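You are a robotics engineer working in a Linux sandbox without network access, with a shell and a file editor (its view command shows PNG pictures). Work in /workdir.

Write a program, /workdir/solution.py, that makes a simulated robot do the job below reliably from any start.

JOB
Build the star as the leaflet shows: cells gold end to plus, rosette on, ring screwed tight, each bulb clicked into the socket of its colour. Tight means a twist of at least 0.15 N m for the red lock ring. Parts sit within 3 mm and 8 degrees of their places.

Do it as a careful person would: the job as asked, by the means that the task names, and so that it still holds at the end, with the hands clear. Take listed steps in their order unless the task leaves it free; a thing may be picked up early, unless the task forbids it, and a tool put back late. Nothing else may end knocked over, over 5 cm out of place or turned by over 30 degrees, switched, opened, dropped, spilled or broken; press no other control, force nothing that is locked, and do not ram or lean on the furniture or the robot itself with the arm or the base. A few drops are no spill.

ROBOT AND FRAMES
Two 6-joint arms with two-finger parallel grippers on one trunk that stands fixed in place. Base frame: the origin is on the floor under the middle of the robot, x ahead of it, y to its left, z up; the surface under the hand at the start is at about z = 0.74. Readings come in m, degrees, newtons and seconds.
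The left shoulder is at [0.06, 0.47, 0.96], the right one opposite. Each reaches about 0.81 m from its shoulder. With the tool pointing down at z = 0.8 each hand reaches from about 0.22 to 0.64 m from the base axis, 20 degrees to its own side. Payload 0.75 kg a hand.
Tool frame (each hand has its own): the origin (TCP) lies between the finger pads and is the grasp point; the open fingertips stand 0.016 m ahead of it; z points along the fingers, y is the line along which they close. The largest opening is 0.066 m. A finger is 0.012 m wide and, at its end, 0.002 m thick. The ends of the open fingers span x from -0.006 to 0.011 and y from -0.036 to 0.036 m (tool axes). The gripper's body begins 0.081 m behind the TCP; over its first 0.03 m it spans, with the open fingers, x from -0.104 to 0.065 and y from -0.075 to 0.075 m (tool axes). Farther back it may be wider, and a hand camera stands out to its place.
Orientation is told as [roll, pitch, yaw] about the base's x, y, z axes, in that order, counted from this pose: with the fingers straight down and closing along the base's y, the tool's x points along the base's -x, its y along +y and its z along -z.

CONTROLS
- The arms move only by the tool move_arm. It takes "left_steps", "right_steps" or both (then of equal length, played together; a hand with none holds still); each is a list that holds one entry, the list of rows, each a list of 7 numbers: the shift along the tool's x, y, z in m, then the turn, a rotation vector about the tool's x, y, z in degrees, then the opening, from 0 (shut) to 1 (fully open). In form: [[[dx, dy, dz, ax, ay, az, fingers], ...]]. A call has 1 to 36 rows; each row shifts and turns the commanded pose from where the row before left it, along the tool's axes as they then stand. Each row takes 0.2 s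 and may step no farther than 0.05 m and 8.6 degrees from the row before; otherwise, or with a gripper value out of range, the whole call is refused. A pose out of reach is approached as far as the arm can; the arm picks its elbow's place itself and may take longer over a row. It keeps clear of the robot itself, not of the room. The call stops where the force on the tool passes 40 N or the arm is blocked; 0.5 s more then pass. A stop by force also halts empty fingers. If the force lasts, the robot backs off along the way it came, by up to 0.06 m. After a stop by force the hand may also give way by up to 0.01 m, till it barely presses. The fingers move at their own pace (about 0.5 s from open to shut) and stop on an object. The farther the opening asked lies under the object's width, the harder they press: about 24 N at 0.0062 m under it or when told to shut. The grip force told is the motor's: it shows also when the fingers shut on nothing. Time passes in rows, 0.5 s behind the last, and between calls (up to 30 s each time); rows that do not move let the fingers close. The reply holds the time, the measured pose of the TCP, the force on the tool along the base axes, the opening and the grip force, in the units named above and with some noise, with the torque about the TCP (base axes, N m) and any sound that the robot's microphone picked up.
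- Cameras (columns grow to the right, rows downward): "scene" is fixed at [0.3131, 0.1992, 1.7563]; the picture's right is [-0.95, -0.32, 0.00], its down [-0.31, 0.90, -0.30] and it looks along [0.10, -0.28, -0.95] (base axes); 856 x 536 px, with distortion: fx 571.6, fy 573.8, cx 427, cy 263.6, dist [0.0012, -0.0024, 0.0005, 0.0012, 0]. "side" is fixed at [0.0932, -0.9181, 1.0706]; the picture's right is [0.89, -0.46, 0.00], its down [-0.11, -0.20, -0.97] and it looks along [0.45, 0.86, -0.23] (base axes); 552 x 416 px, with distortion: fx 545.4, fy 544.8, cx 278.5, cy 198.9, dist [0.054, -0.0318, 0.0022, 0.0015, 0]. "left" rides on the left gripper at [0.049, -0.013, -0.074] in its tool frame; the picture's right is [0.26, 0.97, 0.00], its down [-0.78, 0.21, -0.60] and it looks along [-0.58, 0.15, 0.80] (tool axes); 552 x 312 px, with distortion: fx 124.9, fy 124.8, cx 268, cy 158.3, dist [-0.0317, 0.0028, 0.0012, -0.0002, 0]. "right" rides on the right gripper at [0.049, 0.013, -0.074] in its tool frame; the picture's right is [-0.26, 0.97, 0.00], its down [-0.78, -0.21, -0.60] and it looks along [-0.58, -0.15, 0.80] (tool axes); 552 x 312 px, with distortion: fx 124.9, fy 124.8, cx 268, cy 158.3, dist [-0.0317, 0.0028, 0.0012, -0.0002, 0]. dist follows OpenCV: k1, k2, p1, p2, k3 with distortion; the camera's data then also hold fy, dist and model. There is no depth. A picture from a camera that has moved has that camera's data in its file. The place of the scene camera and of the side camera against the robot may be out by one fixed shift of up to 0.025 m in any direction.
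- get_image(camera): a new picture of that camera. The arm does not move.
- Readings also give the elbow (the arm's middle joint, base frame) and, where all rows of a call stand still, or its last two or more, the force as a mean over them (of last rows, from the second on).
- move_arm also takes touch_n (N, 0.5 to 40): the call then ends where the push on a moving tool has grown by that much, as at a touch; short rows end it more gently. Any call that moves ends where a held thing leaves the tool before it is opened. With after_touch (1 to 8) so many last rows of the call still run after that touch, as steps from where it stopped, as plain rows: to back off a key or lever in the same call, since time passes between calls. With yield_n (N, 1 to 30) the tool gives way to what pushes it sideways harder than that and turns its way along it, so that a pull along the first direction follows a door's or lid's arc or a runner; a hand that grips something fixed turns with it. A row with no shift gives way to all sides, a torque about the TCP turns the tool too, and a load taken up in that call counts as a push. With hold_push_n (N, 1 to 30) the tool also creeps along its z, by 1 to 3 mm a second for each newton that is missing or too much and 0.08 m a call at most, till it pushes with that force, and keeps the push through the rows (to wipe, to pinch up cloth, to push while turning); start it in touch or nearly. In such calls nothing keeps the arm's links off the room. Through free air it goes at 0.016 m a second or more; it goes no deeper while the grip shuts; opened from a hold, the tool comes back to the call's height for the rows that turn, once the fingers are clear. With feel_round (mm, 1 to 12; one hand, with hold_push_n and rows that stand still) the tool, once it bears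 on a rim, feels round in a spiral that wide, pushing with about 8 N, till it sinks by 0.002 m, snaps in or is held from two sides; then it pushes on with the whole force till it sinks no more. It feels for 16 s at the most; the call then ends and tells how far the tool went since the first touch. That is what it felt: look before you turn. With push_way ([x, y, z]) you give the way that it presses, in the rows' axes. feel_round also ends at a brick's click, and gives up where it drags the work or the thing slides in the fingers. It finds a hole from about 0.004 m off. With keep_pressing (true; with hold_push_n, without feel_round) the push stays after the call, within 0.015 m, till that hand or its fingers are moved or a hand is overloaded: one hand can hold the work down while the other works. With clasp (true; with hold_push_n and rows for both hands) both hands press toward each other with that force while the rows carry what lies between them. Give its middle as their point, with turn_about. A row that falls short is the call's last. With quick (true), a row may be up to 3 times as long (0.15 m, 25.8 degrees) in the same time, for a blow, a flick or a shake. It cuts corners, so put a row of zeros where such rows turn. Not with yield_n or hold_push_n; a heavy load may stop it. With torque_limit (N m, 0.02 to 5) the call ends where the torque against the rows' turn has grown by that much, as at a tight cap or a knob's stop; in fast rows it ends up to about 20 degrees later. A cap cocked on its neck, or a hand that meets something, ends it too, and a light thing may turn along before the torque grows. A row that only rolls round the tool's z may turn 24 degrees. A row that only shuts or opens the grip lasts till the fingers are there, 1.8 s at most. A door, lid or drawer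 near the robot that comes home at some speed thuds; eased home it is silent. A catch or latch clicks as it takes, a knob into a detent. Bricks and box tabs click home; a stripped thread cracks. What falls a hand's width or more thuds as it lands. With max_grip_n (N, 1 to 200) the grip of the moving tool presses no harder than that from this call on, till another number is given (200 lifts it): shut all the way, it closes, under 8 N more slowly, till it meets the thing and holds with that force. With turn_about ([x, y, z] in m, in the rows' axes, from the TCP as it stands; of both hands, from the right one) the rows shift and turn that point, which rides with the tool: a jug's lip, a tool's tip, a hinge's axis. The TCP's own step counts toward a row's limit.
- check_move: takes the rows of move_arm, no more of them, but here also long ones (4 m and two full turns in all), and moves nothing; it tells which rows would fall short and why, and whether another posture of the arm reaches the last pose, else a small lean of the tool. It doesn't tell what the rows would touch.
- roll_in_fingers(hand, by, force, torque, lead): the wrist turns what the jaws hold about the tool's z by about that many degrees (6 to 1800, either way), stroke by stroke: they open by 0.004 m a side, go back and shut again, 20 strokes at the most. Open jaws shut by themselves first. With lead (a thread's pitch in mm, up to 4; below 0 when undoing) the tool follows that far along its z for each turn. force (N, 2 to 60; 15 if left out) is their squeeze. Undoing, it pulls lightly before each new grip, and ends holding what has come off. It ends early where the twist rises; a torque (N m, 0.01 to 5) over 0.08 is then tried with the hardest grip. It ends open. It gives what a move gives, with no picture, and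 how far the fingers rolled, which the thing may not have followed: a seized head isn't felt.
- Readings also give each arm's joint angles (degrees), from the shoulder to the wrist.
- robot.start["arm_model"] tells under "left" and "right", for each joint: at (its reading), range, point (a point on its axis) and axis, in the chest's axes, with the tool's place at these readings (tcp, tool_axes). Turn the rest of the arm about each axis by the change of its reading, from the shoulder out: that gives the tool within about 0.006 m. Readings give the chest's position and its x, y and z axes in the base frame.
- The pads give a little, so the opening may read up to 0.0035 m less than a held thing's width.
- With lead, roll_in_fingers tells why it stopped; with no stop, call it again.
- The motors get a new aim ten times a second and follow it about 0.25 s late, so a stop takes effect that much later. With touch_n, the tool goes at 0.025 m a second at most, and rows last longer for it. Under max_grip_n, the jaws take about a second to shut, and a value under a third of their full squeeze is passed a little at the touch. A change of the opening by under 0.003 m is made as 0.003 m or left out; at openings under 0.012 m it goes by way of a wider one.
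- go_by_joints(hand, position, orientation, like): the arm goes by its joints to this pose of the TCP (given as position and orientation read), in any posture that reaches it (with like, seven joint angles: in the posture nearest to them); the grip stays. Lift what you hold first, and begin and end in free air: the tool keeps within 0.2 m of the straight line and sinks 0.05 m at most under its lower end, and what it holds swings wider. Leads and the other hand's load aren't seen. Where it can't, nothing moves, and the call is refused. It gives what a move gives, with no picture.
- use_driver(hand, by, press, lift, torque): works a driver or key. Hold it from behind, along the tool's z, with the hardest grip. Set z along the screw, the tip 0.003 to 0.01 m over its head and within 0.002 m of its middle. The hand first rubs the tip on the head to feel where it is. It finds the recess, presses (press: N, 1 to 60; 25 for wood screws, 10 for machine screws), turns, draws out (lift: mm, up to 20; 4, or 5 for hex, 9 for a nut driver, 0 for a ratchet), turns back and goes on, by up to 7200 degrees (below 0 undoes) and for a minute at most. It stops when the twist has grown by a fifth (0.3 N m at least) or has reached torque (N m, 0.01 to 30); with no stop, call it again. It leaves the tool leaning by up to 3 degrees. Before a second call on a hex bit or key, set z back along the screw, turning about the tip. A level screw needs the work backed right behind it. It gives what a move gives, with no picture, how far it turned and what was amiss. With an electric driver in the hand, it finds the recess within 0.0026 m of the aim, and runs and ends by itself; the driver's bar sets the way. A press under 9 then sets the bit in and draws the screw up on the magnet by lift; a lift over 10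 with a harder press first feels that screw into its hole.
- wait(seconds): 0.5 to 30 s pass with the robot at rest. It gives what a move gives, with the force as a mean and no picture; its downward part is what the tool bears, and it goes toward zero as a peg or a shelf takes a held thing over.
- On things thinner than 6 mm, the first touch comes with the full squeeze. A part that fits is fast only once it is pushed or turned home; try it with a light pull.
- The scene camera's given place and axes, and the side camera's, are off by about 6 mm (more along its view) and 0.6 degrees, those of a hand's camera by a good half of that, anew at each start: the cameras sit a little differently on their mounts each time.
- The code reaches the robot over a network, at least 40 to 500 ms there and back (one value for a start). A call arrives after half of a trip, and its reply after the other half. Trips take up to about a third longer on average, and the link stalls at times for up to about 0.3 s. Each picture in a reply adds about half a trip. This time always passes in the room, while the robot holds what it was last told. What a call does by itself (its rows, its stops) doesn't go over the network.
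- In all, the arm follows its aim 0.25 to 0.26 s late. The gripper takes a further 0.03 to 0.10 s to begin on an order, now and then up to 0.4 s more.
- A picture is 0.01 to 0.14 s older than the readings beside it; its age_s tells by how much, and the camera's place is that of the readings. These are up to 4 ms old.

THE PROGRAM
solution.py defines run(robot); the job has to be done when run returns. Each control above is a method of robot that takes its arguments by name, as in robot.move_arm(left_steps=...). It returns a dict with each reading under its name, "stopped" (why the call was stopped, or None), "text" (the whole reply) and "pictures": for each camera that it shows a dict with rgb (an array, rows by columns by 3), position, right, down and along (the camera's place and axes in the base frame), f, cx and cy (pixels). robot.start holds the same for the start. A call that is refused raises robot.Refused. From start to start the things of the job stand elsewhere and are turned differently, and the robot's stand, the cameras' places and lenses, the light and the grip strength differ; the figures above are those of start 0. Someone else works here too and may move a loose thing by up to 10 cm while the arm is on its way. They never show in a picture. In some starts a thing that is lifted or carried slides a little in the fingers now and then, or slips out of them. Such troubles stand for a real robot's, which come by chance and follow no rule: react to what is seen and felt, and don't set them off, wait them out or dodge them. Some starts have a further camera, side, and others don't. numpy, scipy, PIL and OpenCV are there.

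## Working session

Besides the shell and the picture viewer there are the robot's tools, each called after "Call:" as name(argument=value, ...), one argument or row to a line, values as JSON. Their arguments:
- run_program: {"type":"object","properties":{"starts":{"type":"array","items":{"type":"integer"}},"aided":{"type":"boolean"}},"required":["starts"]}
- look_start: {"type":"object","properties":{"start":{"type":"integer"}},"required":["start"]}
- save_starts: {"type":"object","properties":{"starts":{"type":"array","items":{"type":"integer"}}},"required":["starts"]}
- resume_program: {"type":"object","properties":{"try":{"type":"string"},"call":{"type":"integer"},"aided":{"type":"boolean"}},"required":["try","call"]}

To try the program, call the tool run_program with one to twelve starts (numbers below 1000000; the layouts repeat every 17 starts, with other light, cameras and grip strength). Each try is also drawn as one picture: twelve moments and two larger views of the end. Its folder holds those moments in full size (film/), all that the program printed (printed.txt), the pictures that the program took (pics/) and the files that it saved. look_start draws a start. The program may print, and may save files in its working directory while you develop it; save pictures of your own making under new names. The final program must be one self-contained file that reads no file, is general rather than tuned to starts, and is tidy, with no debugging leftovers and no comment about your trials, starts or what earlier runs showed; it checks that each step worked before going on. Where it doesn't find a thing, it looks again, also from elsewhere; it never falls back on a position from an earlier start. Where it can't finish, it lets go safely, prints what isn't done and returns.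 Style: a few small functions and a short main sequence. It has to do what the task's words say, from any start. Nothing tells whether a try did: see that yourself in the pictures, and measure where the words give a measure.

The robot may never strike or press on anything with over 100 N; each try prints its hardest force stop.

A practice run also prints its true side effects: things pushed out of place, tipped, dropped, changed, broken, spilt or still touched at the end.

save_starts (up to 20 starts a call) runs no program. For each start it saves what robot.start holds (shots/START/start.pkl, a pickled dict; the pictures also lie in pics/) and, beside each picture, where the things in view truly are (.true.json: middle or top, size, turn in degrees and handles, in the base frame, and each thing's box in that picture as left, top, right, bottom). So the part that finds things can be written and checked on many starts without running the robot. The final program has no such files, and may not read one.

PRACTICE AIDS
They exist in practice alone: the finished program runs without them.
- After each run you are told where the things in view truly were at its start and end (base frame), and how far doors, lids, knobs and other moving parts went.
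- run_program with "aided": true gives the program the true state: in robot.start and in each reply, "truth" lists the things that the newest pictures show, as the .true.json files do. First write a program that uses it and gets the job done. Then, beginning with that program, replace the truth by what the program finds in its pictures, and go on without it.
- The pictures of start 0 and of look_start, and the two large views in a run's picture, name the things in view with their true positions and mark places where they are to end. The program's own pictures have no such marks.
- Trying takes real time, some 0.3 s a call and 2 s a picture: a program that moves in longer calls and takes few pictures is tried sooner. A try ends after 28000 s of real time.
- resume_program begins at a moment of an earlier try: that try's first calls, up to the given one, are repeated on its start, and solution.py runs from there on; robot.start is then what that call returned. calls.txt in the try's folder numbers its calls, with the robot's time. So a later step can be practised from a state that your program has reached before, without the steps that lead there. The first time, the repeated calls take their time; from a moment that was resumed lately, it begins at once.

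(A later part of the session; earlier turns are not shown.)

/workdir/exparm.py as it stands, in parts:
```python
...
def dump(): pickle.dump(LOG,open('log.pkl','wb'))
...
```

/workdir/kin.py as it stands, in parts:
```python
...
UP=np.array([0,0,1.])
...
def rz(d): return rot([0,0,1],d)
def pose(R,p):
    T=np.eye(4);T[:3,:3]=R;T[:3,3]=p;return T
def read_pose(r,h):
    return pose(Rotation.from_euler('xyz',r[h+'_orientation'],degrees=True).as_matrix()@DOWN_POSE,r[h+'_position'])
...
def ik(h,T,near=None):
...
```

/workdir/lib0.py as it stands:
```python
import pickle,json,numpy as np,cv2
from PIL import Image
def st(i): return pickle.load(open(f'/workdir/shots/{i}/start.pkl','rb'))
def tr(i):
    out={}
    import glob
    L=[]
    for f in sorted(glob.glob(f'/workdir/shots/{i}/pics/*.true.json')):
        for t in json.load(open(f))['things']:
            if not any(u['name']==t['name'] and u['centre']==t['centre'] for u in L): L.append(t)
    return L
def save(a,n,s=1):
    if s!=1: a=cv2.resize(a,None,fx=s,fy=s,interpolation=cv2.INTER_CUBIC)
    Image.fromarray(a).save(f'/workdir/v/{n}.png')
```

Call:
run_program(
  starts=[0,3,5],
  aided=true,
)

```text
start 0: the program ran to its end; ended at 141 s after 77 calls; force stops 0; side effects: none; picture: runs/003_start0/film.png
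truly, at the start (base frame, m): star frame middle [0.594, -0.065, 0.771], turned 179.0 degrees; gold rosette middle [0.713, 0.17, 0.746], turned 95.0 degrees; green bulb middle [0.405, -0.199, 0.751], turned 11.0 degrees; white bulb middle [0.593, -0.486, 0.751], turned 21.0 degrees; red bulb middle [0.423, -0.294, 0.751], turned -116.0 degrees; orange bulb middle [0.725, -0.36, 0.751], turned -97.0 degrees; blue bulb middle [0.346, -0.365, 0.751], turned -121.0 degrees; yellow bulb middle [0.692, -0.272, 0.751], turned -1.0 degrees; penlight cell middle [0.332, 0.161, 0.747], turned 37.0 degrees; penlight cell middle [0.388, 0.214, 0.747], turned 108.0 degrees; red lock ring middle [0.574, 0.287, 0.746], turned 98.0 degrees; bulb holder middle [0.56, -0.35, 0.749], turned -90.0 degrees; cell rest middle [0.52, 0.19, 0.744], turned -90.0 degrees
truly, at the end (base frame, m): star frame middle [0.594, -0.065, 0.771], turned 179.0 degrees; gold rosette middle [0.713, 0.17, 0.746], turned 95.0 degrees; green bulb middle [0.405, -0.199, 0.751], turned 11.0 degrees; white bulb middle [0.593, -0.486, 0.751], turned 21.0 degrees; red bulb middle [0.423, -0.294, 0.751], turned -116.0 degrees; orange bulb middle [0.725, -0.36, 0.751], turned -97.0 degrees; blue bulb middle [0.346, -0.365, 0.751], turned -121.0 degrees; yellow bulb middle [0.692, -0.272, 0.751], turned -1.0 degrees; penlight cell middle [0.332, 0.161, 0.747], turned 37.0 degrees; penlight cell middle [0.388, 0.214, 0.747], turned 108.0 degrees; red lock ring middle [0.574, 0.287, 0.746], turned 98.0 degrees

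start 3: the program ran to its end; ended at 112 s after 77 calls; force stops 0; side effects: none; picture: runs/003_start3/film.png
truly, at the start (base frame, m): star frame middle [0.461, -0.05, 0.771], turned 173.0 degrees; gold rosette middle [0.699, 0.26, 0.746], turned 61.0 degrees; green bulb middle [0.358, -0.336, 0.751], turned 20.0 degrees; white bulb middle [0.655, -0.263, 0.751], turned -73.0 degrees; red bulb middle [0.318, -0.426, 0.751], turned -65.0 degrees; orange bulb middle [0.635, -0.356, 0.751], turned -164.0 degrees; blue bulb middle [0.472, -0.518, 0.751], turned 113.0 degrees; yellow bulb middle [0.419, -0.352, 0.751], turned 169.0 degrees; penlight cell middle [0.363, 0.227, 0.747], turned 113.0 degrees; penlight cell middle [0.457, 0.185, 0.753], turned -122.0 degrees; red lock ring middle [0.504, 0.316, 0.746], turned 176.0 degrees; bulb holder middle [0.51, -0.35, 0.749], turned -90.0 degrees; cell rest middle [0.437, 0.197, 0.744], turned -122.0 degrees
truly, at the end (base frame, m): star frame middle [0.461, -0.05, 0.771], turned 173.0 degrees; gold rosette middle [0.699, 0.26, 0.746], turned 61.0 degrees; green bulb middle [0.358, -0.336, 0.751], turned 20.0 degrees; white bulb middle [0.655, -0.263, 0.751], turned -73.0 degrees; red bulb middle [0.318, -0.426, 0.751], turned -65.0 degrees; orange bulb middle [0.635, -0.356, 0.751], turned -164.0 degrees; blue bulb middle [0.472, -0.518, 0.751], turned 113.0 degrees; yellow bulb middle [0.419, -0.352, 0.751], turned 169.0 degrees; penlight cell middle [0.363, 0.227, 0.747], turned 113.0 degrees; penlight cell middle [0.457, 0.185, 0.753], turned -122.0 degrees; red lock ring middle [0.504, 0.316, 0.746], turned 176.0 degrees

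start 5: the program ran to its end; ended at 102 s after 75 calls; force stops 0; side effects: none; picture: runs/003_start5/film.png
truly, at the start (base frame, m): star frame middle [0.604, 0.11, 0.771], turned 97.0 degrees; gold rosette middle [0.619, 0.355, 0.746], turned -89.0 degrees; green bulb middle [0.338, -0.009, 0.751], turned -95.0 degrees; white bulb middle [0.629, -0.328, 0.751], turned -18.0 degrees; red bulb middle [0.553, -0.363, 0.751], turned 34.0 degrees; orange bulb middle [0.343, -0.291, 0.751], turned -135.0 degrees; blue bulb middle [0.364, -0.083, 0.751], turned 18.0 degrees; yellow bulb middle [0.664, -0.134, 0.751], turned 176.0 degrees; penlight cell middle [0.361, 0.156, 0.747], turned -175.0 degrees; penlight cell middle [0.44, 0.499, 0.747], turned 53.0 degrees; red lock ring middle [0.638, 0.502, 0.746], turned 150.0 degrees; cell rest middle [0.47, 0.34, 0.744], turned -90.0 degrees; bulb holder middle [0.51, -0.2, 0.749], turned -90.0 degrees
truly, at the end (base frame, m): star frame middle [0.604, 0.11, 0.771], turned 97.0 degrees; gold rosette middle [0.619, 0.355, 0.746], turned -89.0 degrees; green bulb middle [0.338, -0.009, 0.751], turned -95.0 degrees; white bulb middle [0.629, -0.328, 0.751], turned -18.0 degrees; red bulb middle [0.553, -0.363, 0.751], turned 34.0 degrees; orange bulb middle [0.343, -0.291, 0.751], turned -135.0 degrees; blue bulb middle [0.364, -0.083, 0.751], turned 18.0 degrees; yellow bulb middle [0.664, -0.134, 0.751], turned 176.0 degrees; penlight cell middle [0.361, 0.156, 0.747], turned -175.0 degrees; penlight cell middle [0.44, 0.499, 0.747], turned 53.0 degrees; red lock ring middle [0.638, 0.502, 0.746], turned 150.0 degrees; cell rest middle [0.47, 0.34, 0.744], turned -90.0 degrees
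unreachable
unreachable
```

```bash
cd /workdir; ls runs runs/*/ | head -50
```

```text
runs:
002_start0
003_start0
003_start3
003_start5

runs/002_start0/:
calls.txt
film
film.png
pics
printed.txt
solution.py

runs/003_start0/:
calls.txt
film
film.png
log.pkl
pics
printed.txt
solution.py

runs/003_start3/:
calls.txt
film
film.png
log.pkl
pics
printed.txt
solution.py

runs/003_start5/:
calls.txt
film
film.png
log.pkl
pics
printed.txt
solution.py
```

```bash
cd /workdir; cat >> lib0.py <<'E'
def log(run): return pickle.load(open(f'/workdir/runs/{run}/log.pkl','rb'))
def grid(ims,nc):
    ims=list(ims)
    while len(ims)%nc: ims.append(np.zeros_like(ims[0]))
    return np.vstack([np.hstack(ims[i:i+nc]) for i in range(0,len(ims),nc)])
E
python3 -c "
from lib0 import *
L=[e for e in log('003_start3') if e['tag']=='pic' and e['cam']=='right']
save(grid([e['pic']['rgb'] for e in L[:12]],3),'g')
"
```

```text
(no output)
```

View /workdir/v/g.png

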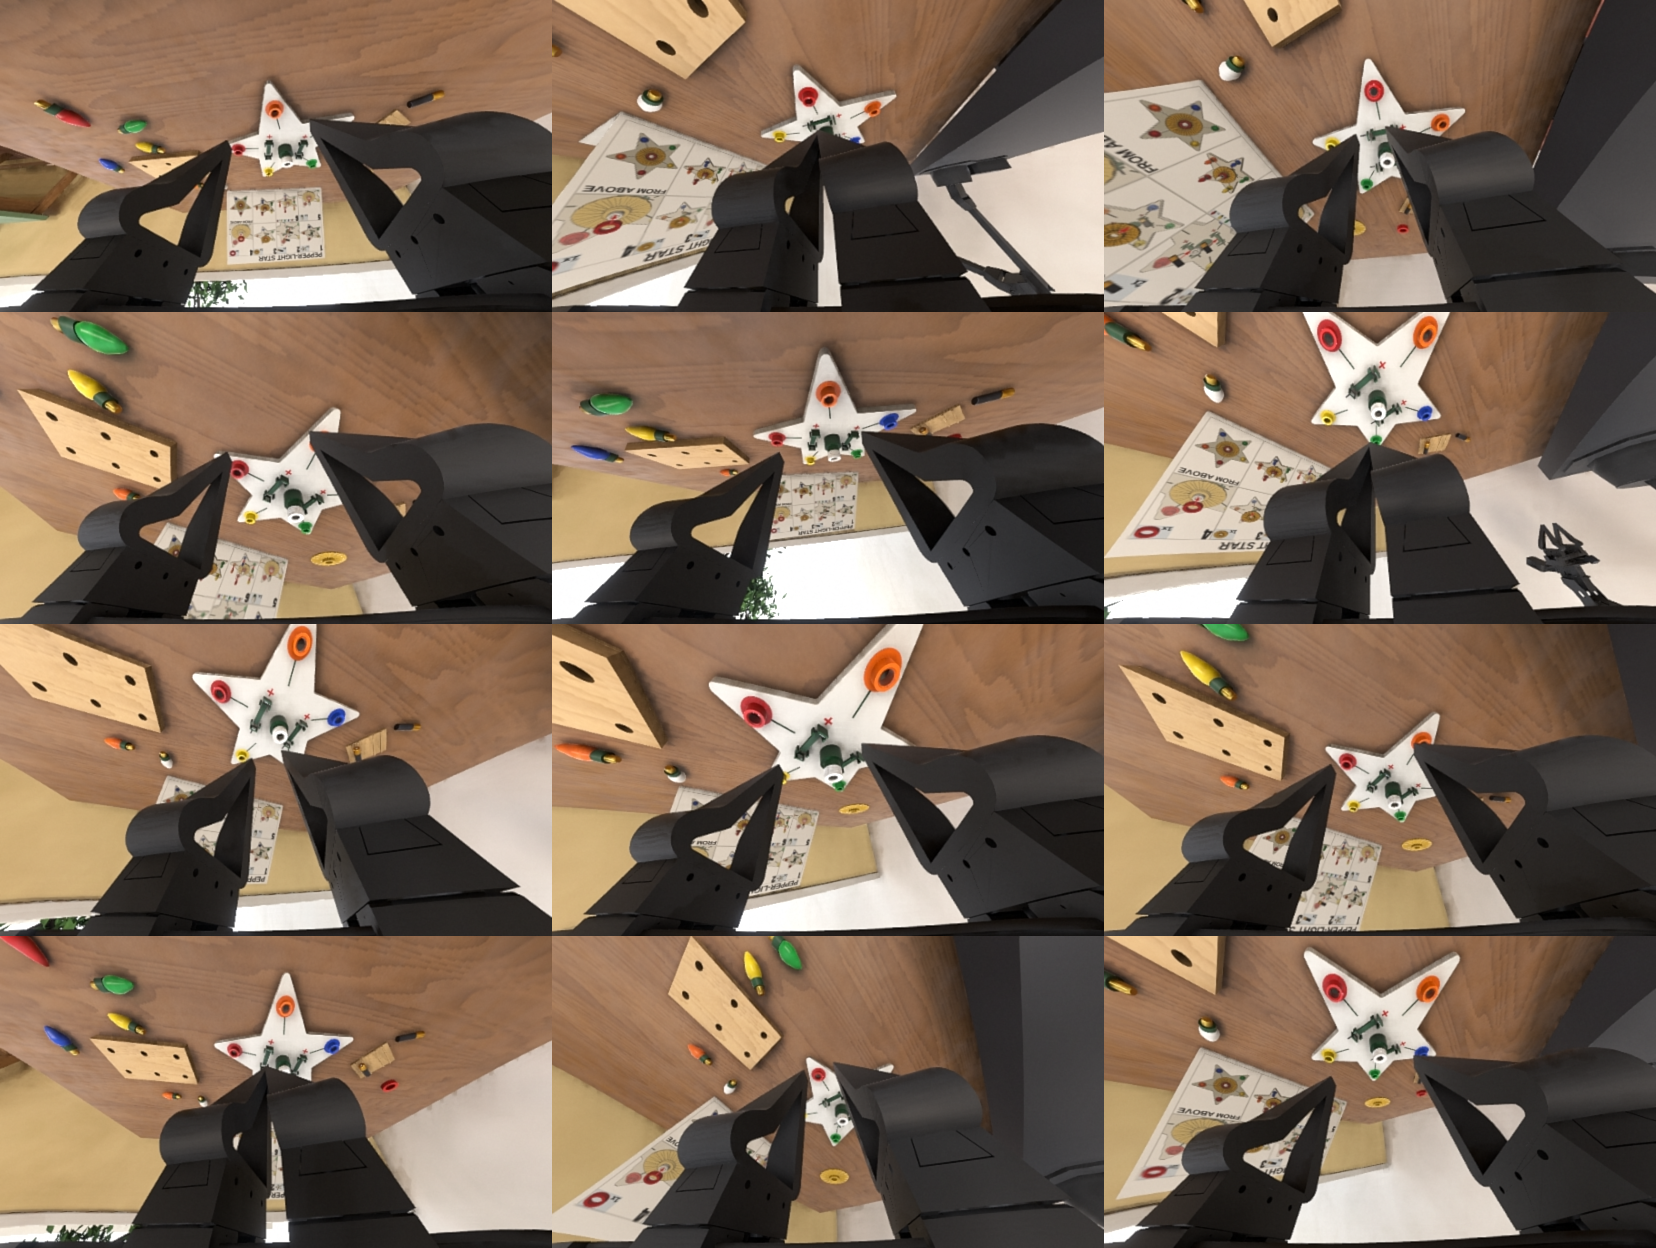

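```bash
cd /workdir; python3 -c "
from lib0 import *
from kin import *
np.set_printoptions(linewidth=200,suppress=True,precision=2)
for run in('003_start0','003_start5'):
  L=[e for e in log(run) if e['tag']=='move']
  prev={}
  for e in L[2:14]+L[-10:]:
    h=e['h'];qr=ik(h,read_pose(e['r'],h),e['q'])
    if h in prev: print(h[0],np.round(e['q']-prev[h]),qr-e['q'],np.round(1000*(read_pose(e['r'],h)-e['cmd'])[:3,3],1),e['r'].get(h+'_mean force'))
    prev[h]=e['q']
L=[e for e in log('003_start3') if e['tag']=='pic' and e['cam']=='right']
save(np.vstack([L[7]['pic']['rgb'][0:190,140:400],L[4]['pic']['rgb'][20:170,150:410]]),'g',5)
"
```

```text
r [ -1.  14.   1.   5. -29.  -8.] [ 0.19 -0.44 -0.13 -0.34  0.35  0.14] [-0.8  1.2  4.7] [0.24, 1.23, 4.22]
r [ 11.   7.  -6. -39.   7.  67.] [-0.2  -0.55  0.73 -0.63 -0.36  0.27] [ 0.9 -3.   2.2] [-10.74, -12.48, 1.35]
r [-14. -13.   0.  34.  38. -72.] [-0.02  1.44  0.25 -0.13 -0.36 -0.23] [ -0.1  -0.8 -13.5] [12.74, 9.16, -1.23]
r [ 17.  -9.  27. -24. -41.  61.] [-0.22  1.67 -0.43 -0.13  0.53 -0.34] [  1.4  -2.6 -12.3] [10.0, 10.85, -2.57]
r [ -32.   13.  -15.   64.    9. -125.] [ 0.3  -0.65  0.5  -0.21 -0.23  0.43] [-2.3  1.4  3. ] [-13.59, -4.13, 0.76]
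r [ 18.  -6.  -7. -40.   7.  75.] [-0.14  1.75  0.68  0.11 -0.46 -0.3 ] [ -1.4  -2.3 -20.3] [0.98, 0.49, -7.55]
r [  6.   8.   2. -13. -12.  30.] [-0.2  -0.39 -0.56  0.16  0.55 -0.56] [ 2.5 -0.3  6.6] [1.25, 0.43, 4.27]
r [-13.  12. -12.  47.  -8. -82.] [ 0.09 -0.28  0.11 -0.5   0.41  0.34] [-1.7 -0.   1.3] [-13.64, -7.56, 3.12]
r [  7. -21.  28. -35.  12.  55.] [-0.28  1.77 -0.23 -0.04 -0.17 -0.28] [  0.3  -2.8 -13.3] [9.88, 7.05, -5.43]
r [-10.  14. -31.  15.  13. -47.] [ 0.31 -0.64  0.81 -0.28 -0.48  0.15] [-2.5  1.1  1.8] [-15.27, -7.42, -0.53]
r [ -2.  -8.  17.  29. -23. -19.] [ 0.25  2.14 -0.46 -0.63  0.5   0.33] [ -2.8   1.4 -20.3] [15.53, 8.2, -3.31]
l [ -8.   8. -14.  18.  -0. -33.] [-0.01 -0.32 -0.25 -0.16  0.65  0.09] [-0.6  0.1  4. ] [-11.56, 12.33, 0.36]
l [ -8. -14.  20.  18.  -1. -31.] [ 0.08  1.71 -0.33 -0.3   0.23  0.35] [  0.1   0.6 -15.3] [9.77, -13.67, -1.65]
l [ 30.  20. -27. -60.  22. 111.] [-0.27 -0.96  1.63 -0.62 -0.93  0.42] [-3.9 -1.8  1.8] [-17.71, 7.38, 0.21]
l [-19.   5. -19.  35.  13. -66.] [ 0.1  -1.    1.09 -0.26 -0.35  0.09] [-1.   1.4  4.5] [-18.43, 17.17, -3.07]
l [  4.  -9.  22.  -8. -20.  17.] [-0.11  2.01 -0.01 -0.27  0.25  0.04] [ -4.1   0.8 -21.7] [17.02, -14.13, -2.56]
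l [-11. -18.  36.  44. -36. -66.] [-0.03  1.69 -0.41 -0.62  0.46  0.34] [ -0.6   0.8 -15. ] [8.58, -11.81, -5.21]
l [  1.  23. -62. -32.  76.  25.] [-0.12 -0.9   1.12 -0.03 -0.77 -0.16] [-1.3 -0.5  3.1] [-16.12, 17.74, -4.69]
l [  4.  -7.   5.  -1. -14.  17.] [-0.18  1.73  0.04 -0.03  0.43 -0.21] [ -1.8  -1.  -19. ] None
l [ 83. -61.  81.  -0.   1.   0.] [ 0.6   1.8  -0.32 -1.3  -0.05  1.26] [ 3.4  0.3 -6. ] None
r [-19.  13.  -8.  39.  11. -70.] [ 0.24  0.32 -0.41  0.18 -0.1   0.43] [-0.3  3.1 -0.5] [-19.14, -9.43, 1.74]
r [ 10. -13.  21.  -4. -24.  22.] [-0.44  2.33 -0.98  0.13  1.04 -0.18] [  0.6  -3.  -20.1] [15.32, 10.12, -5.47]
r [ 14.  13. -31. -50.  18.  75.] [-0.14 -0.3   0.14  0.42 -0.04 -0.49] [ 0.3 -0.5  2.5] [-15.42, -19.77, -0.93]
r [ -5.  -3.   5.  16.  -8. -26.] [ 0.08  2.48 -0.74  0.36  0.87  0.08] [ -3.1  -0.5 -26.4] [14.91, 16.45, -3.11]
r [-15.  15. -22.  31.  25. -57.] [ 0.11 -0.32  0.2   0.14 -0.15  0.4 ] [-0.5  1.4  2.8] [-23.99, -13.73, 0.92]
r [ 22. -18.  23. -52. -17.  91.] [-0.28  2.33 -0.47  0.69  0.38 -0.65] [  0.4  -2.5 -25.1] [16.56, 22.24, -1.25]
r [  3.  -6.  13. -14.  -9.  17.] [-0.35  2.08 -0.44  0.89  0.24 -0.91] [  1.5  -2.7 -22. ] [12.78, 18.6, -2.46]
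r [ -29.   18.  -35.   68.   33. -111.] [-0.06 -0.08  0.3   0.41 -0.03  0.11] [-0.6  0.2 -0.2] [-24.09, -11.62, -1.59]
r [ 18.   2.  -1. -34.   5.  57.] [-0.18 -1.04  1.69  0.19 -1.12 -0.16] [ 0.9 -1.   2.3] [2.07, 1.85, 2.44]
r [ -1. -17.  35.   1. -23.  -2.] [ 0.25  2.37 -1.13 -0.17  0.83  0.52] [ -3.    0.2 -19.1] [15.33, 15.45, -2.94]
r [  9.   9. -25. -22.  -0.  39.] [-0.18 -0.4   0.49  0.34  0.11 -0.36] [ 0.2 -2.2  0.8] [-15.25, -20.85, -2.03]
l [-23.  -6.  28.  12. -35. -97.] [ 0.29  1.92 -0.55 -0.33 -0.01  0.45] [  0.7   1.8 -14.7] [11.18, -11.28, -2.92]
l [ 4.  3. -6.  5. -4.  4.] [-0.31 -0.01 -0.04 -0.14  0.26 -0.57] [-2.5 -2.  -0. ] [-10.08, 9.22, 1.33]
l [ -1.   5. -17.   3.  13.  -7.] [ 0.19 -0.72  0.93 -0.43 -0.34  0.25] [-1.3  2.1  1.6] [-11.76, 11.81, -1.01]
l [ 26.  -3.  16. -43.  -7. 121.] [-0.17  1.67  0.18 -0.53 -0.18  0.11] [ -4.2  -1.7 -16.3] [15.01, -5.0, -3.61]
l [ -6.  -2. -12.   7.  11. -19.] [ 0.13  1.15  1.79 -0.47 -0.94  0.46] [ -4.6   2.1 -20.9] [-0.95, 0.51, -6.15]
l [ -8.  15. -26.  10.  12. -30.] [ 0.12 -0.3   0.44 -0.29 -0.01  0.1 ] [-0.9  0.8  0.6] [-19.59, 12.08, -4.01]
l [  8. -19.  53. -27. -45.  39.] [-0.15  1.53 -0.18 -0.28  0.37 -0.02] [ -3.6  -1.1 -13.9] [12.88, -6.19, -3.78]
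l [-10. -15.  -7.  31.  27. -54.] [ 0.3   1.24  0.84 -0.65 -0.58  0.51] [ -0.4   1.  -15.5] None
l [ 72. -36.  40.   0.  17.   0.] [ 0.28  1.42 -0.34 -1.11 -0.36  0.81] [ 4.6  0.3 -4.3] None
```

View /workdir/v/g.png

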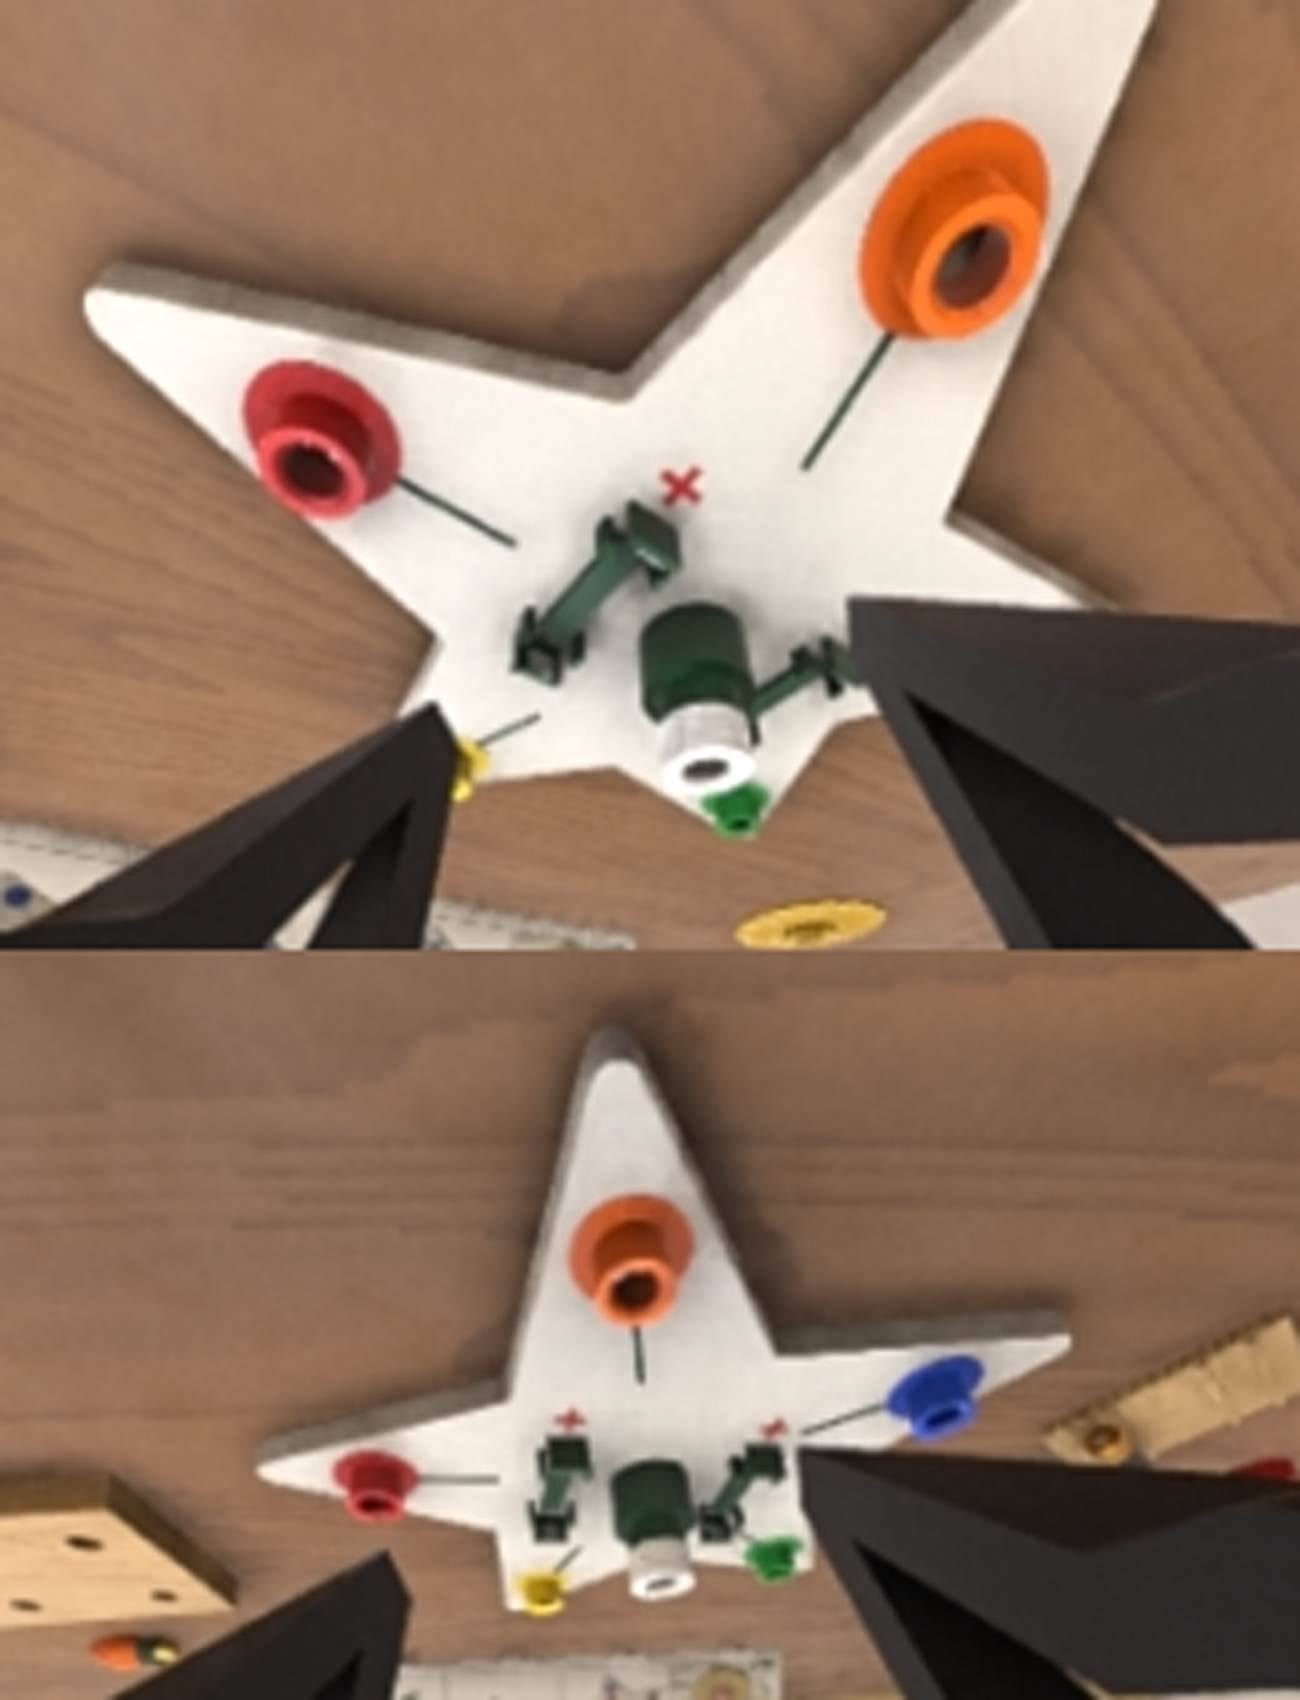

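```bash
cd /workdir; cat > vis0.py <<'E'
from lib0 import *
from kin import *
from scipy.optimize import least_squares
from scipy.ndimage import map_coordinates
np.set_printoptions(linewidth=200,suppress=True,precision=2)
def campose(p):
    R=np.array([p['right'],p['down'],p['along']]).T
    return pose(Rotation.from_matrix(R).as_matrix(),p['position'])
def proj(p,X):
    x,y=X[...,0]/X[...,2],X[...,1]/X[...,2];k1,k2,p1,p2,k3=p['dist'];r=x*x+y*y
    g=1+r*(k1+r*(k2+r*k3))
    return np.stack([p['f']*(x*g+2*p1*x*y+p2*(r+2*x*x))+p['cx'],p['fy']*(y*g+p1*(r+2*y*y)+2*p2*x*y)+p['cy']],-1)
def ap(T,X): return np.asarray(X)@T[:3,:3].T+T[:3,3]
inv=np.linalg.inv
def twist(v): return pose(Rotation.from_rotvec(v[3:6]).as_matrix(),v[:3])
def startrue(t):
    R=rz(t['yaw']);return pose(R,np.array([*t['centre'][:2],.74])-R@[0,.0151,0])
ANG=dict(orange=18,red=90,yellow=162,green=234,blue=306)
HUE=dict(orange=(12,32),red=(-18,8),yellow=(42,62),green=(110,160),blue=(205,245))
def blobs(rgb,name):
    h=cv2.cvtColor(rgb.astype(np.float32)/255,cv2.COLOR_RGB2HSV)
    lo,hi=HUE[name];m=((h[...,0]-lo)%360<hi-lo)&(h[...,1]>(.7 if name=='orange' else .55))&(h[...,2]>.25)
    n,lab,s,c=cv2.connectedComponentsWithStats(m.astype(np.uint8))
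    return [(c[i],s[i,4]) for i in range(1,n) if s[i,4]>15]
def circle(r,z,c=(0,0),n=40):
    a=np.linspace(0,2*np.pi,n,endpoint=False);return np.c_[c[0]+r*np.cos(a),c[1]+r*np.sin(a),np.full(n,z)]
def model(g):
    # list of (tag, points, convex)
    out=[]
    pts=[]
    for a in ANG.values():
        pts.append((g['R']*rz(a)[:,0])+[0,0,g['t']]);pts.append(g['ri']*rz(a+36)[:,0]+[0,0,g['t']])
    pts=np.array(pts)
    E=[]
    for i in range(10):
        a,b=(pts[i],pts[(i+1)%10]) if i%2==0 else (pts[(i+1)%10],pts[i])
        seg=np.array([a+(b-a)*k for k in np.linspace(.2,.95,10)])
        out.append(('edge',seg if i%2==0 else seg[::-1]))
    for n,a in ANG.items():
        c=g['rs']*rz(a)[:2,0]
        out+= [('flange',circle(g['rf'],g['zf'],c)),('top',circle(g['rt'],g['zt'],c)),('hole',circle(g['rh'],g['zt'],c))]
    out+=[('pbase',circle(g['rp'],g['t'])),('psh',circle(g['rp'],g['zp'])),('ptop',circle(g['rw'],g['zw'])),('phole',circle(g['rh'],g['zw']))]
    return out
G0=dict(R=.17,ri=.068,t=.010,rs=.113,rf=.0145,zf=.011,rt=.0095,zt=.022,rh=.0055,rp=.016,zp=.04,rw=.011,zw=.063)
def draw(p,C,parts,s=4,box=None):
    im=cv2.resize(p['rgb'],None,fx=s,fy=s,interpolation=cv2.INTER_CUBIC)
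    for tag,X in parts:
        Y=ap(inv(C),X)
        for u in proj(p,Y[Y[:,2]>.01]):
            if np.abs(u).max()<2000: cv2.circle(im,tuple(np.round((u+.5)*s-.5).astype(int).tolist()),1,(255,0,255),-1)
    if box: im=im[box[1]*s:box[3]*s,box[0]*s:box[2]*s]
    return im
def rough(e,g):
    p=e['pic'];S=startrue([t for t in e['truth'] if t['name']=='star frame'][0]);C0=inv(S)@campose(p)
    X=[];U=[]
    for n,a in ANG.items():
        x=g['rs']*rz(a)[:,0]+[0,0,.015];u=proj(p,ap(inv(C0),x))
        b=sorted(blobs(p['rgb'],n),key=lambda b:np.linalg.norm(b[0]-u))
        if b and np.linalg.norm(b[0][0]-u)<25: X.append(x);U.append(b[0][0])
    if len(X)<3: return None
    f=lambda v:np.r_[(proj(p,ap(inv(C0@twist(v)),X))-U).ravel(),v[:3]/.01,v[3:]/.06]
    v=least_squares(f,np.zeros(6),loss='soft_l1').x
    return C0,C0@twist(v)
E
python3 -c "
from vis0 import *
L=[e for e in log('003_start3') if e['tag']=='pic' and e['cam']=='right']
ims=[]
for i in (6,7):
    C0,C=rough(L[i],G0);ims.append(draw(L[i]['pic'],C,model(G0),4,(140,0,400,170)))
save(np.vstack(ims),'g')
"
```

```text
(no output)
```

View /workdir/v/g.png

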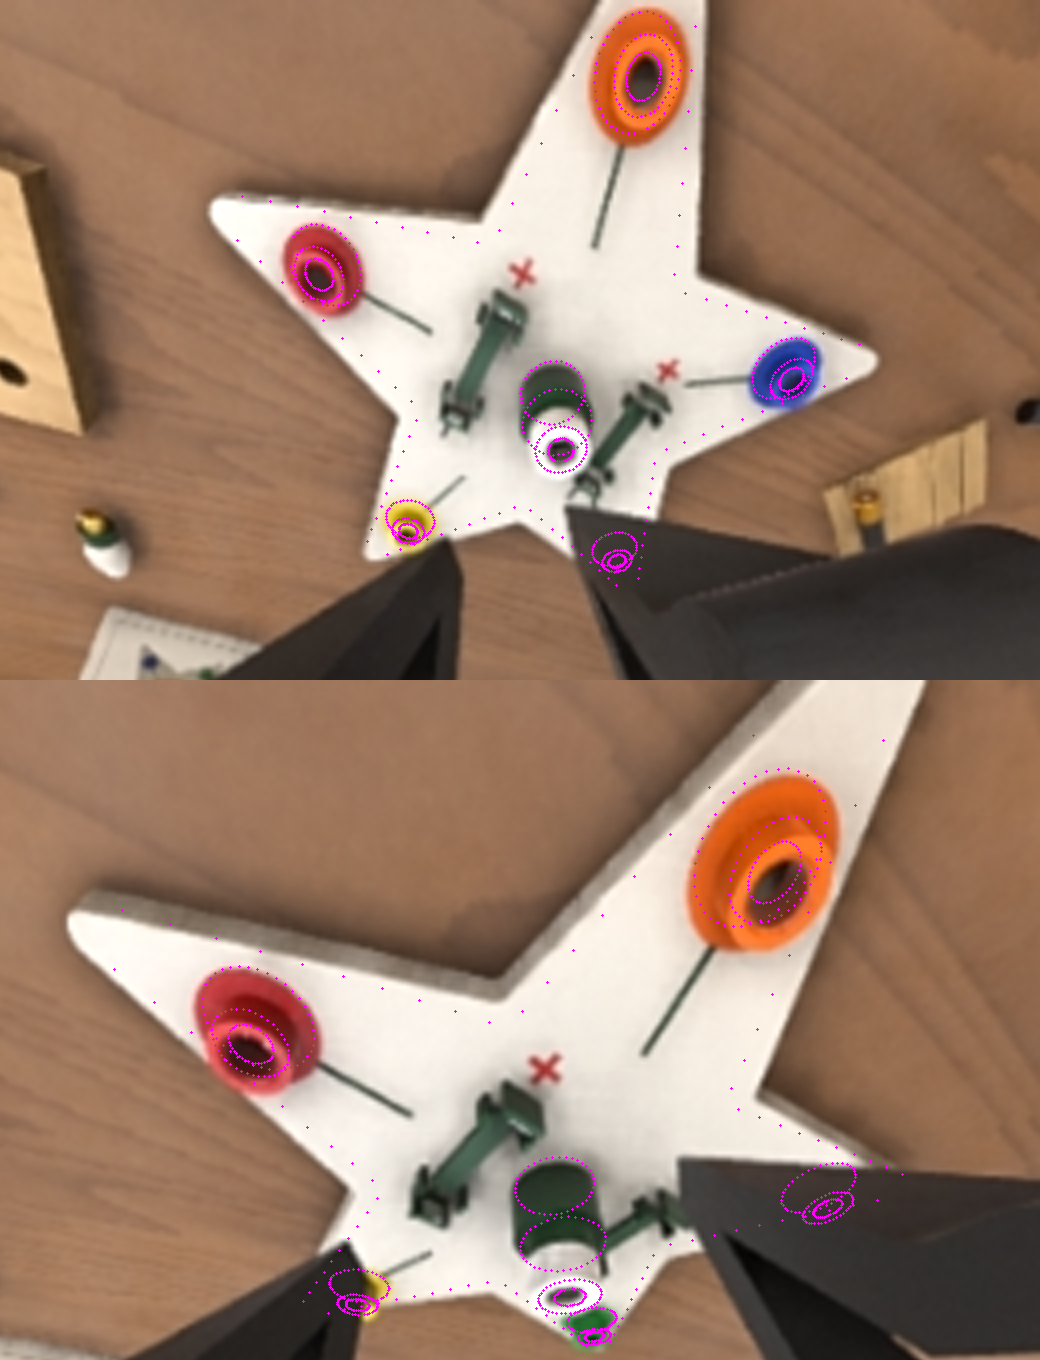

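```bash
cd /workdir; cat > cal0.py <<'E'
from vis0 import *
import sys
def hsv(c): return cv2.cvtColor(np.ascontiguousarray(c,np.float32),cv2.COLOR_RGB2HSV)
def cls(c,name):
    h=hsv(c);H,S,V=h[...,0],h[...,1],h[...,2]
    if name=='white': return (S<.2)&(V>.68)
    if name=='dgreen': return (H>70)&(H<170)&(S>.2)&(V<.5)
    if name=='hole': return (V<.5)
    if name=='table': return (S>.1)&(V>.2)&(V<.75)&(H<50)
    if name=='any': return V>-1
    lo,hi=HUE[name];return ((H-lo)%360<hi-lo)&(S>(.6 if name=='orange' else .45))&(V>.2)
def parts(g,cam):
    out=[]
    pts=[]
    for a in ANG.values():
        pts.append((g['R']*rz(a)[:,0])+[0,0,g['t']]);pts.append(g['ri']*rz(a+36)[:,0]+[0,0,g['t']])
    for i in range(10):
        a,b=pts[i],pts[(i+1)%10];k=np.linspace(.25,.95,10)
        if i%2:k=1-k[::-1]
        X=a+(b-a)*k[:,None];out.append(('white','table',X,np.tile(b-a,(10,1))))
        out.append(('low',None,X*[1,1,0],None))
    def circ(r,z,c=(0,0)):
        X=circle(r,z,c,24);return X,np.cross(UP,X-[*c,z])
    for n,a in ANG.items():
        c=g['rs']*rz(a)[:2,0]
        out+=[(n,'white',*circ(g['rf'],g['zf'],c)),(n,'white',*circ(g['rt'],g['zt'],c))]
        X,T=circ(g['rh'],g['zt'],c);out.append((n,'hole',X,-T))
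    out.append(('dgreen','white',*circ(g['rp'],g['t'])))
    d=np.linalg.norm(cam[:2]);a=np.degrees(np.arctan2(cam[1],cam[0]))
    for s in(1,-1):
        b=a+s*np.degrees(np.arccos(min(1,g['rp']/d)));X=g['rp']*rz(b)[:,0]+np.linspace(.014,.034,6)[:,None]*UP
        out.append(('dgreen','white',X,np.tile(UP*s,(6,1))))
    out.append(('dgreen','white',*circ(g['rp'],g['zp'])))
    out.append(('white','dgreen',*circ(g['rw'],g['zp'])))
    out.append(('white','any',*circ(g['rw'],g['zw'])))
    X,T=circ(g['rwh'],g['zw']);out.append(('white','hole',X,-T))
    return [o for o in out if o[0]!='low']
def measure(p,C,g,reach):
    im=p['rgb'].astype(np.float32)/255;ts=np.arange(-reach-3,reach+3.01,.5);M=[]
    for ci,co,X,T in parts(g,C[:3,3]):
        Y=ap(inv(C),X);ok=Y[:,2]>.02;Y[:,2]=np.maximum(Y[:,2],.02);u=proj(p,Y);t=proj(p,ap(inv(C),X+1e-4*T/np.linalg.norm(T,axis=1)[:,None]))-u
        n=np.c_[-t[:,1],t[:,0]];n/=np.linalg.norm(n,axis=1)[:,None]
        P=(u[:,None]+ts[None,:,None]*n[:,None]).astype(np.float32)
        c=cv2.remap(im,P[...,0],P[...,1],cv2.INTER_LINEAR,borderValue=0)
        ok&=(np.abs(Y[:,0]/Y[:,2])<2.3)&(np.abs(Y[:,1]/Y[:,2])<1.4)
        a,b=cls(c,ci),cls(c,co);gr=np.zeros(c.shape[:2]);gr[:,1:-1]=np.linalg.norm(c[:,2:]-c[:,:-2],axis=2)
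        sc=np.zeros_like(gr);sc[:,4:-4]=a[:,1:-7]*b[:,7:-1]*~a[:,7:-1]*gr[:,4:-4]*(gr[:,4:-4]>=gr[:,3:-5])*(gr[:,4:-4]>=gr[:,5:-3])
        sc*=(np.abs(ts)<=reach)*np.exp(-(ts/reach)**2/2)
        k=np.clip(sc.argmax(1),3,len(ts)-4);i=np.arange(len(k));ok&=sc[i,k]>.06
        w=gr[i[:,None],k[:,None]+np.arange(-2,3)];w=w-w.min(1,keepdims=True)*.5+1e-6
        off=ts[k]+.5*(w*np.arange(-2,3)).sum(1)/w.sum(1)
        M.append((ok,u+off[:,None]*n,n))
    return [np.concatenate(m) for m in zip(*M)]
def allX(g,cam): return np.concatenate([x[2] for x in parts(g,cam)])
def fitpose(p,C,g,reaches=(7,4,2.5)):
    for reach in reaches:
        ok,U,N=measure(p,C,g,reach);X=allX(g,C[:3,3])[ok]
        f=lambda v:np.r_[((proj(p,ap(inv(C@twist(v)),X))-U[ok])*N[ok]).sum(1),v[:3]/.01,v[3:]/.06]
        s=least_squares(f,np.zeros(6),loss='cauchy',f_scale=reach/5);C=C@twist(s.x)
    return C,ok.sum(),np.median(np.abs(s.fun[:-6])) if ok.any() else 9
if __name__=='__main__':
    g=dict(G0,ri=.073,R=.173,zt=.026,rt=.0105,rwh=.0055,rp=.0165)
    D=[]
    for run in('003_start0','003_start3','003_start5'):
        for e in log(run):
            if e['tag']=='pic' and e['cam']!='scene':
                r=rough(e,g)
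                if r: D.append(dict(e=e,C0=r[0],C=r[1],run=run))
    keys=[k for k in g if k not in('rs','t')]
    for it in range(6):
        for d in D: d['C'],d['n'],d['m']=fitpose(d['e']['pic'],d['C'],g,(7,4,2.5) if it<2 else (2.5,))
        G=[d for d in D if d['n']>70 and d['m']<.8]
        A=np.zeros((len(keys),)*2);b=np.zeros(len(keys))
        for d in G:
            p,C=d['e']['pic'],d['C'];ok,U,N=measure(p,C,g,3 if it<3 else 2)
            f=lambda g,v:((proj(p,ap(inv(C@twist(v)),allX(g,C[:3,3])[ok]))-U[ok])*N[ok]).sum(1)
            r=f(g,np.zeros(6));w=1/np.sqrt(1+(r/(1 if it<3 else .4))**2)
            Jg=np.array([(f(dict(g,**{k:g[k]+1e-5}),np.zeros(6))-r)/1e-5 for k in keys]).T*w[:,None]
            Jv=np.array([(f(g,v*1e-5)-r)/1e-5 for v in np.eye(6)]).T*w[:,None]
            Jg-=Jv@np.linalg.lstsq(Jv,Jg,rcond=None)[0]
            A+=Jg.T@Jg;b+=Jg.T@(r*w)
        dg=-np.linalg.solve(A+np.eye(len(keys))*1e4,b)
        for k,x in zip(keys,dg): g[k]+=x
        print(len(G),len(D),np.mean([d['m'] for d in G]),{k:round(float(v)*1e3,2) for k,v in g.items()})
    pickle.dump((g,D),open('cal0.pkl','wb'))
E
time python3 cal0.py
```

```text
62 86 0.5720311848232374 {'R': 166.05, 'ri': 77.94, 't': 10.0, 'rs': 113.0, 'rf': 15.85, 'zf': 11.01, 'rt': 10.83, 'zt': 24.8, 'rh': 5.44, 'rp': 16.59, 'zp': 43.95, 'rw': 12.42, 'zw': 60.54, 'rwh': 5.63}
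75 86 0.2479595295292029 {'R': 166.47, 'ri': 78.58, 't': 10.0, 'rs': 113.0, 'rf': 16.35, 'zf': 11.07, 'rt': 10.95, 'zt': 24.14, 'rh': 5.58, 'rp': 16.79, 'zp': 45.21, 'rw': 13.26, 'zw': 59.61, 'rwh': 5.84}
76 86 0.17673393031583057 {'R': 166.55, 'ri': 78.66, 't': 10.0, 'rs': 113.0, 'rf': 16.45, 'zf': 11.14, 'rt': 11.0, 'zt': 23.95, 'rh': 5.64, 'rp': 16.81, 'zp': 45.43, 'rw': 13.45, 'zw': 59.42, 'rwh': 5.91}
76 86 0.16435650121674836 {'R': 166.53, 'ri': 78.68, 't': 10.0, 'rs': 113.0, 'rf': 16.44, 'zf': 11.1, 'rt': 10.84, 'zt': 23.92, 'rh': 5.74, 'rp': 16.79, 'zp': 45.41, 'rw': 13.41, 'zw': 59.4, 'rwh': 5.92}
75 86 0.15669785994598215 {'R': 166.53, 'ri': 78.68, 't': 10.0, 'rs': 113.0, 'rf': 16.44, 'zf': 11.08, 'rt': 10.73, 'zt': 23.94, 'rh': 5.79, 'rp': 16.81, 'zp': 45.4, 'rw': 13.38, 'zw': 59.4, 'rwh': 5.92}
75 86 0.1578304419675107 {'R': 166.53, 'ri': 78.69, 't': 10.0, 'rs': 113.0, 'rf': 16.44, 'zf': 11.08, 'rt': 10.69, 'zt': 23.96, 'rh': 5.81, 'rp': 16.8, 'zp': 45.38, 'rw': 13.37, 'zw': 59.4, 'rwh': 5.93}
real	0m54.863s
user	0m54.220s
sys	0m1.248s
```

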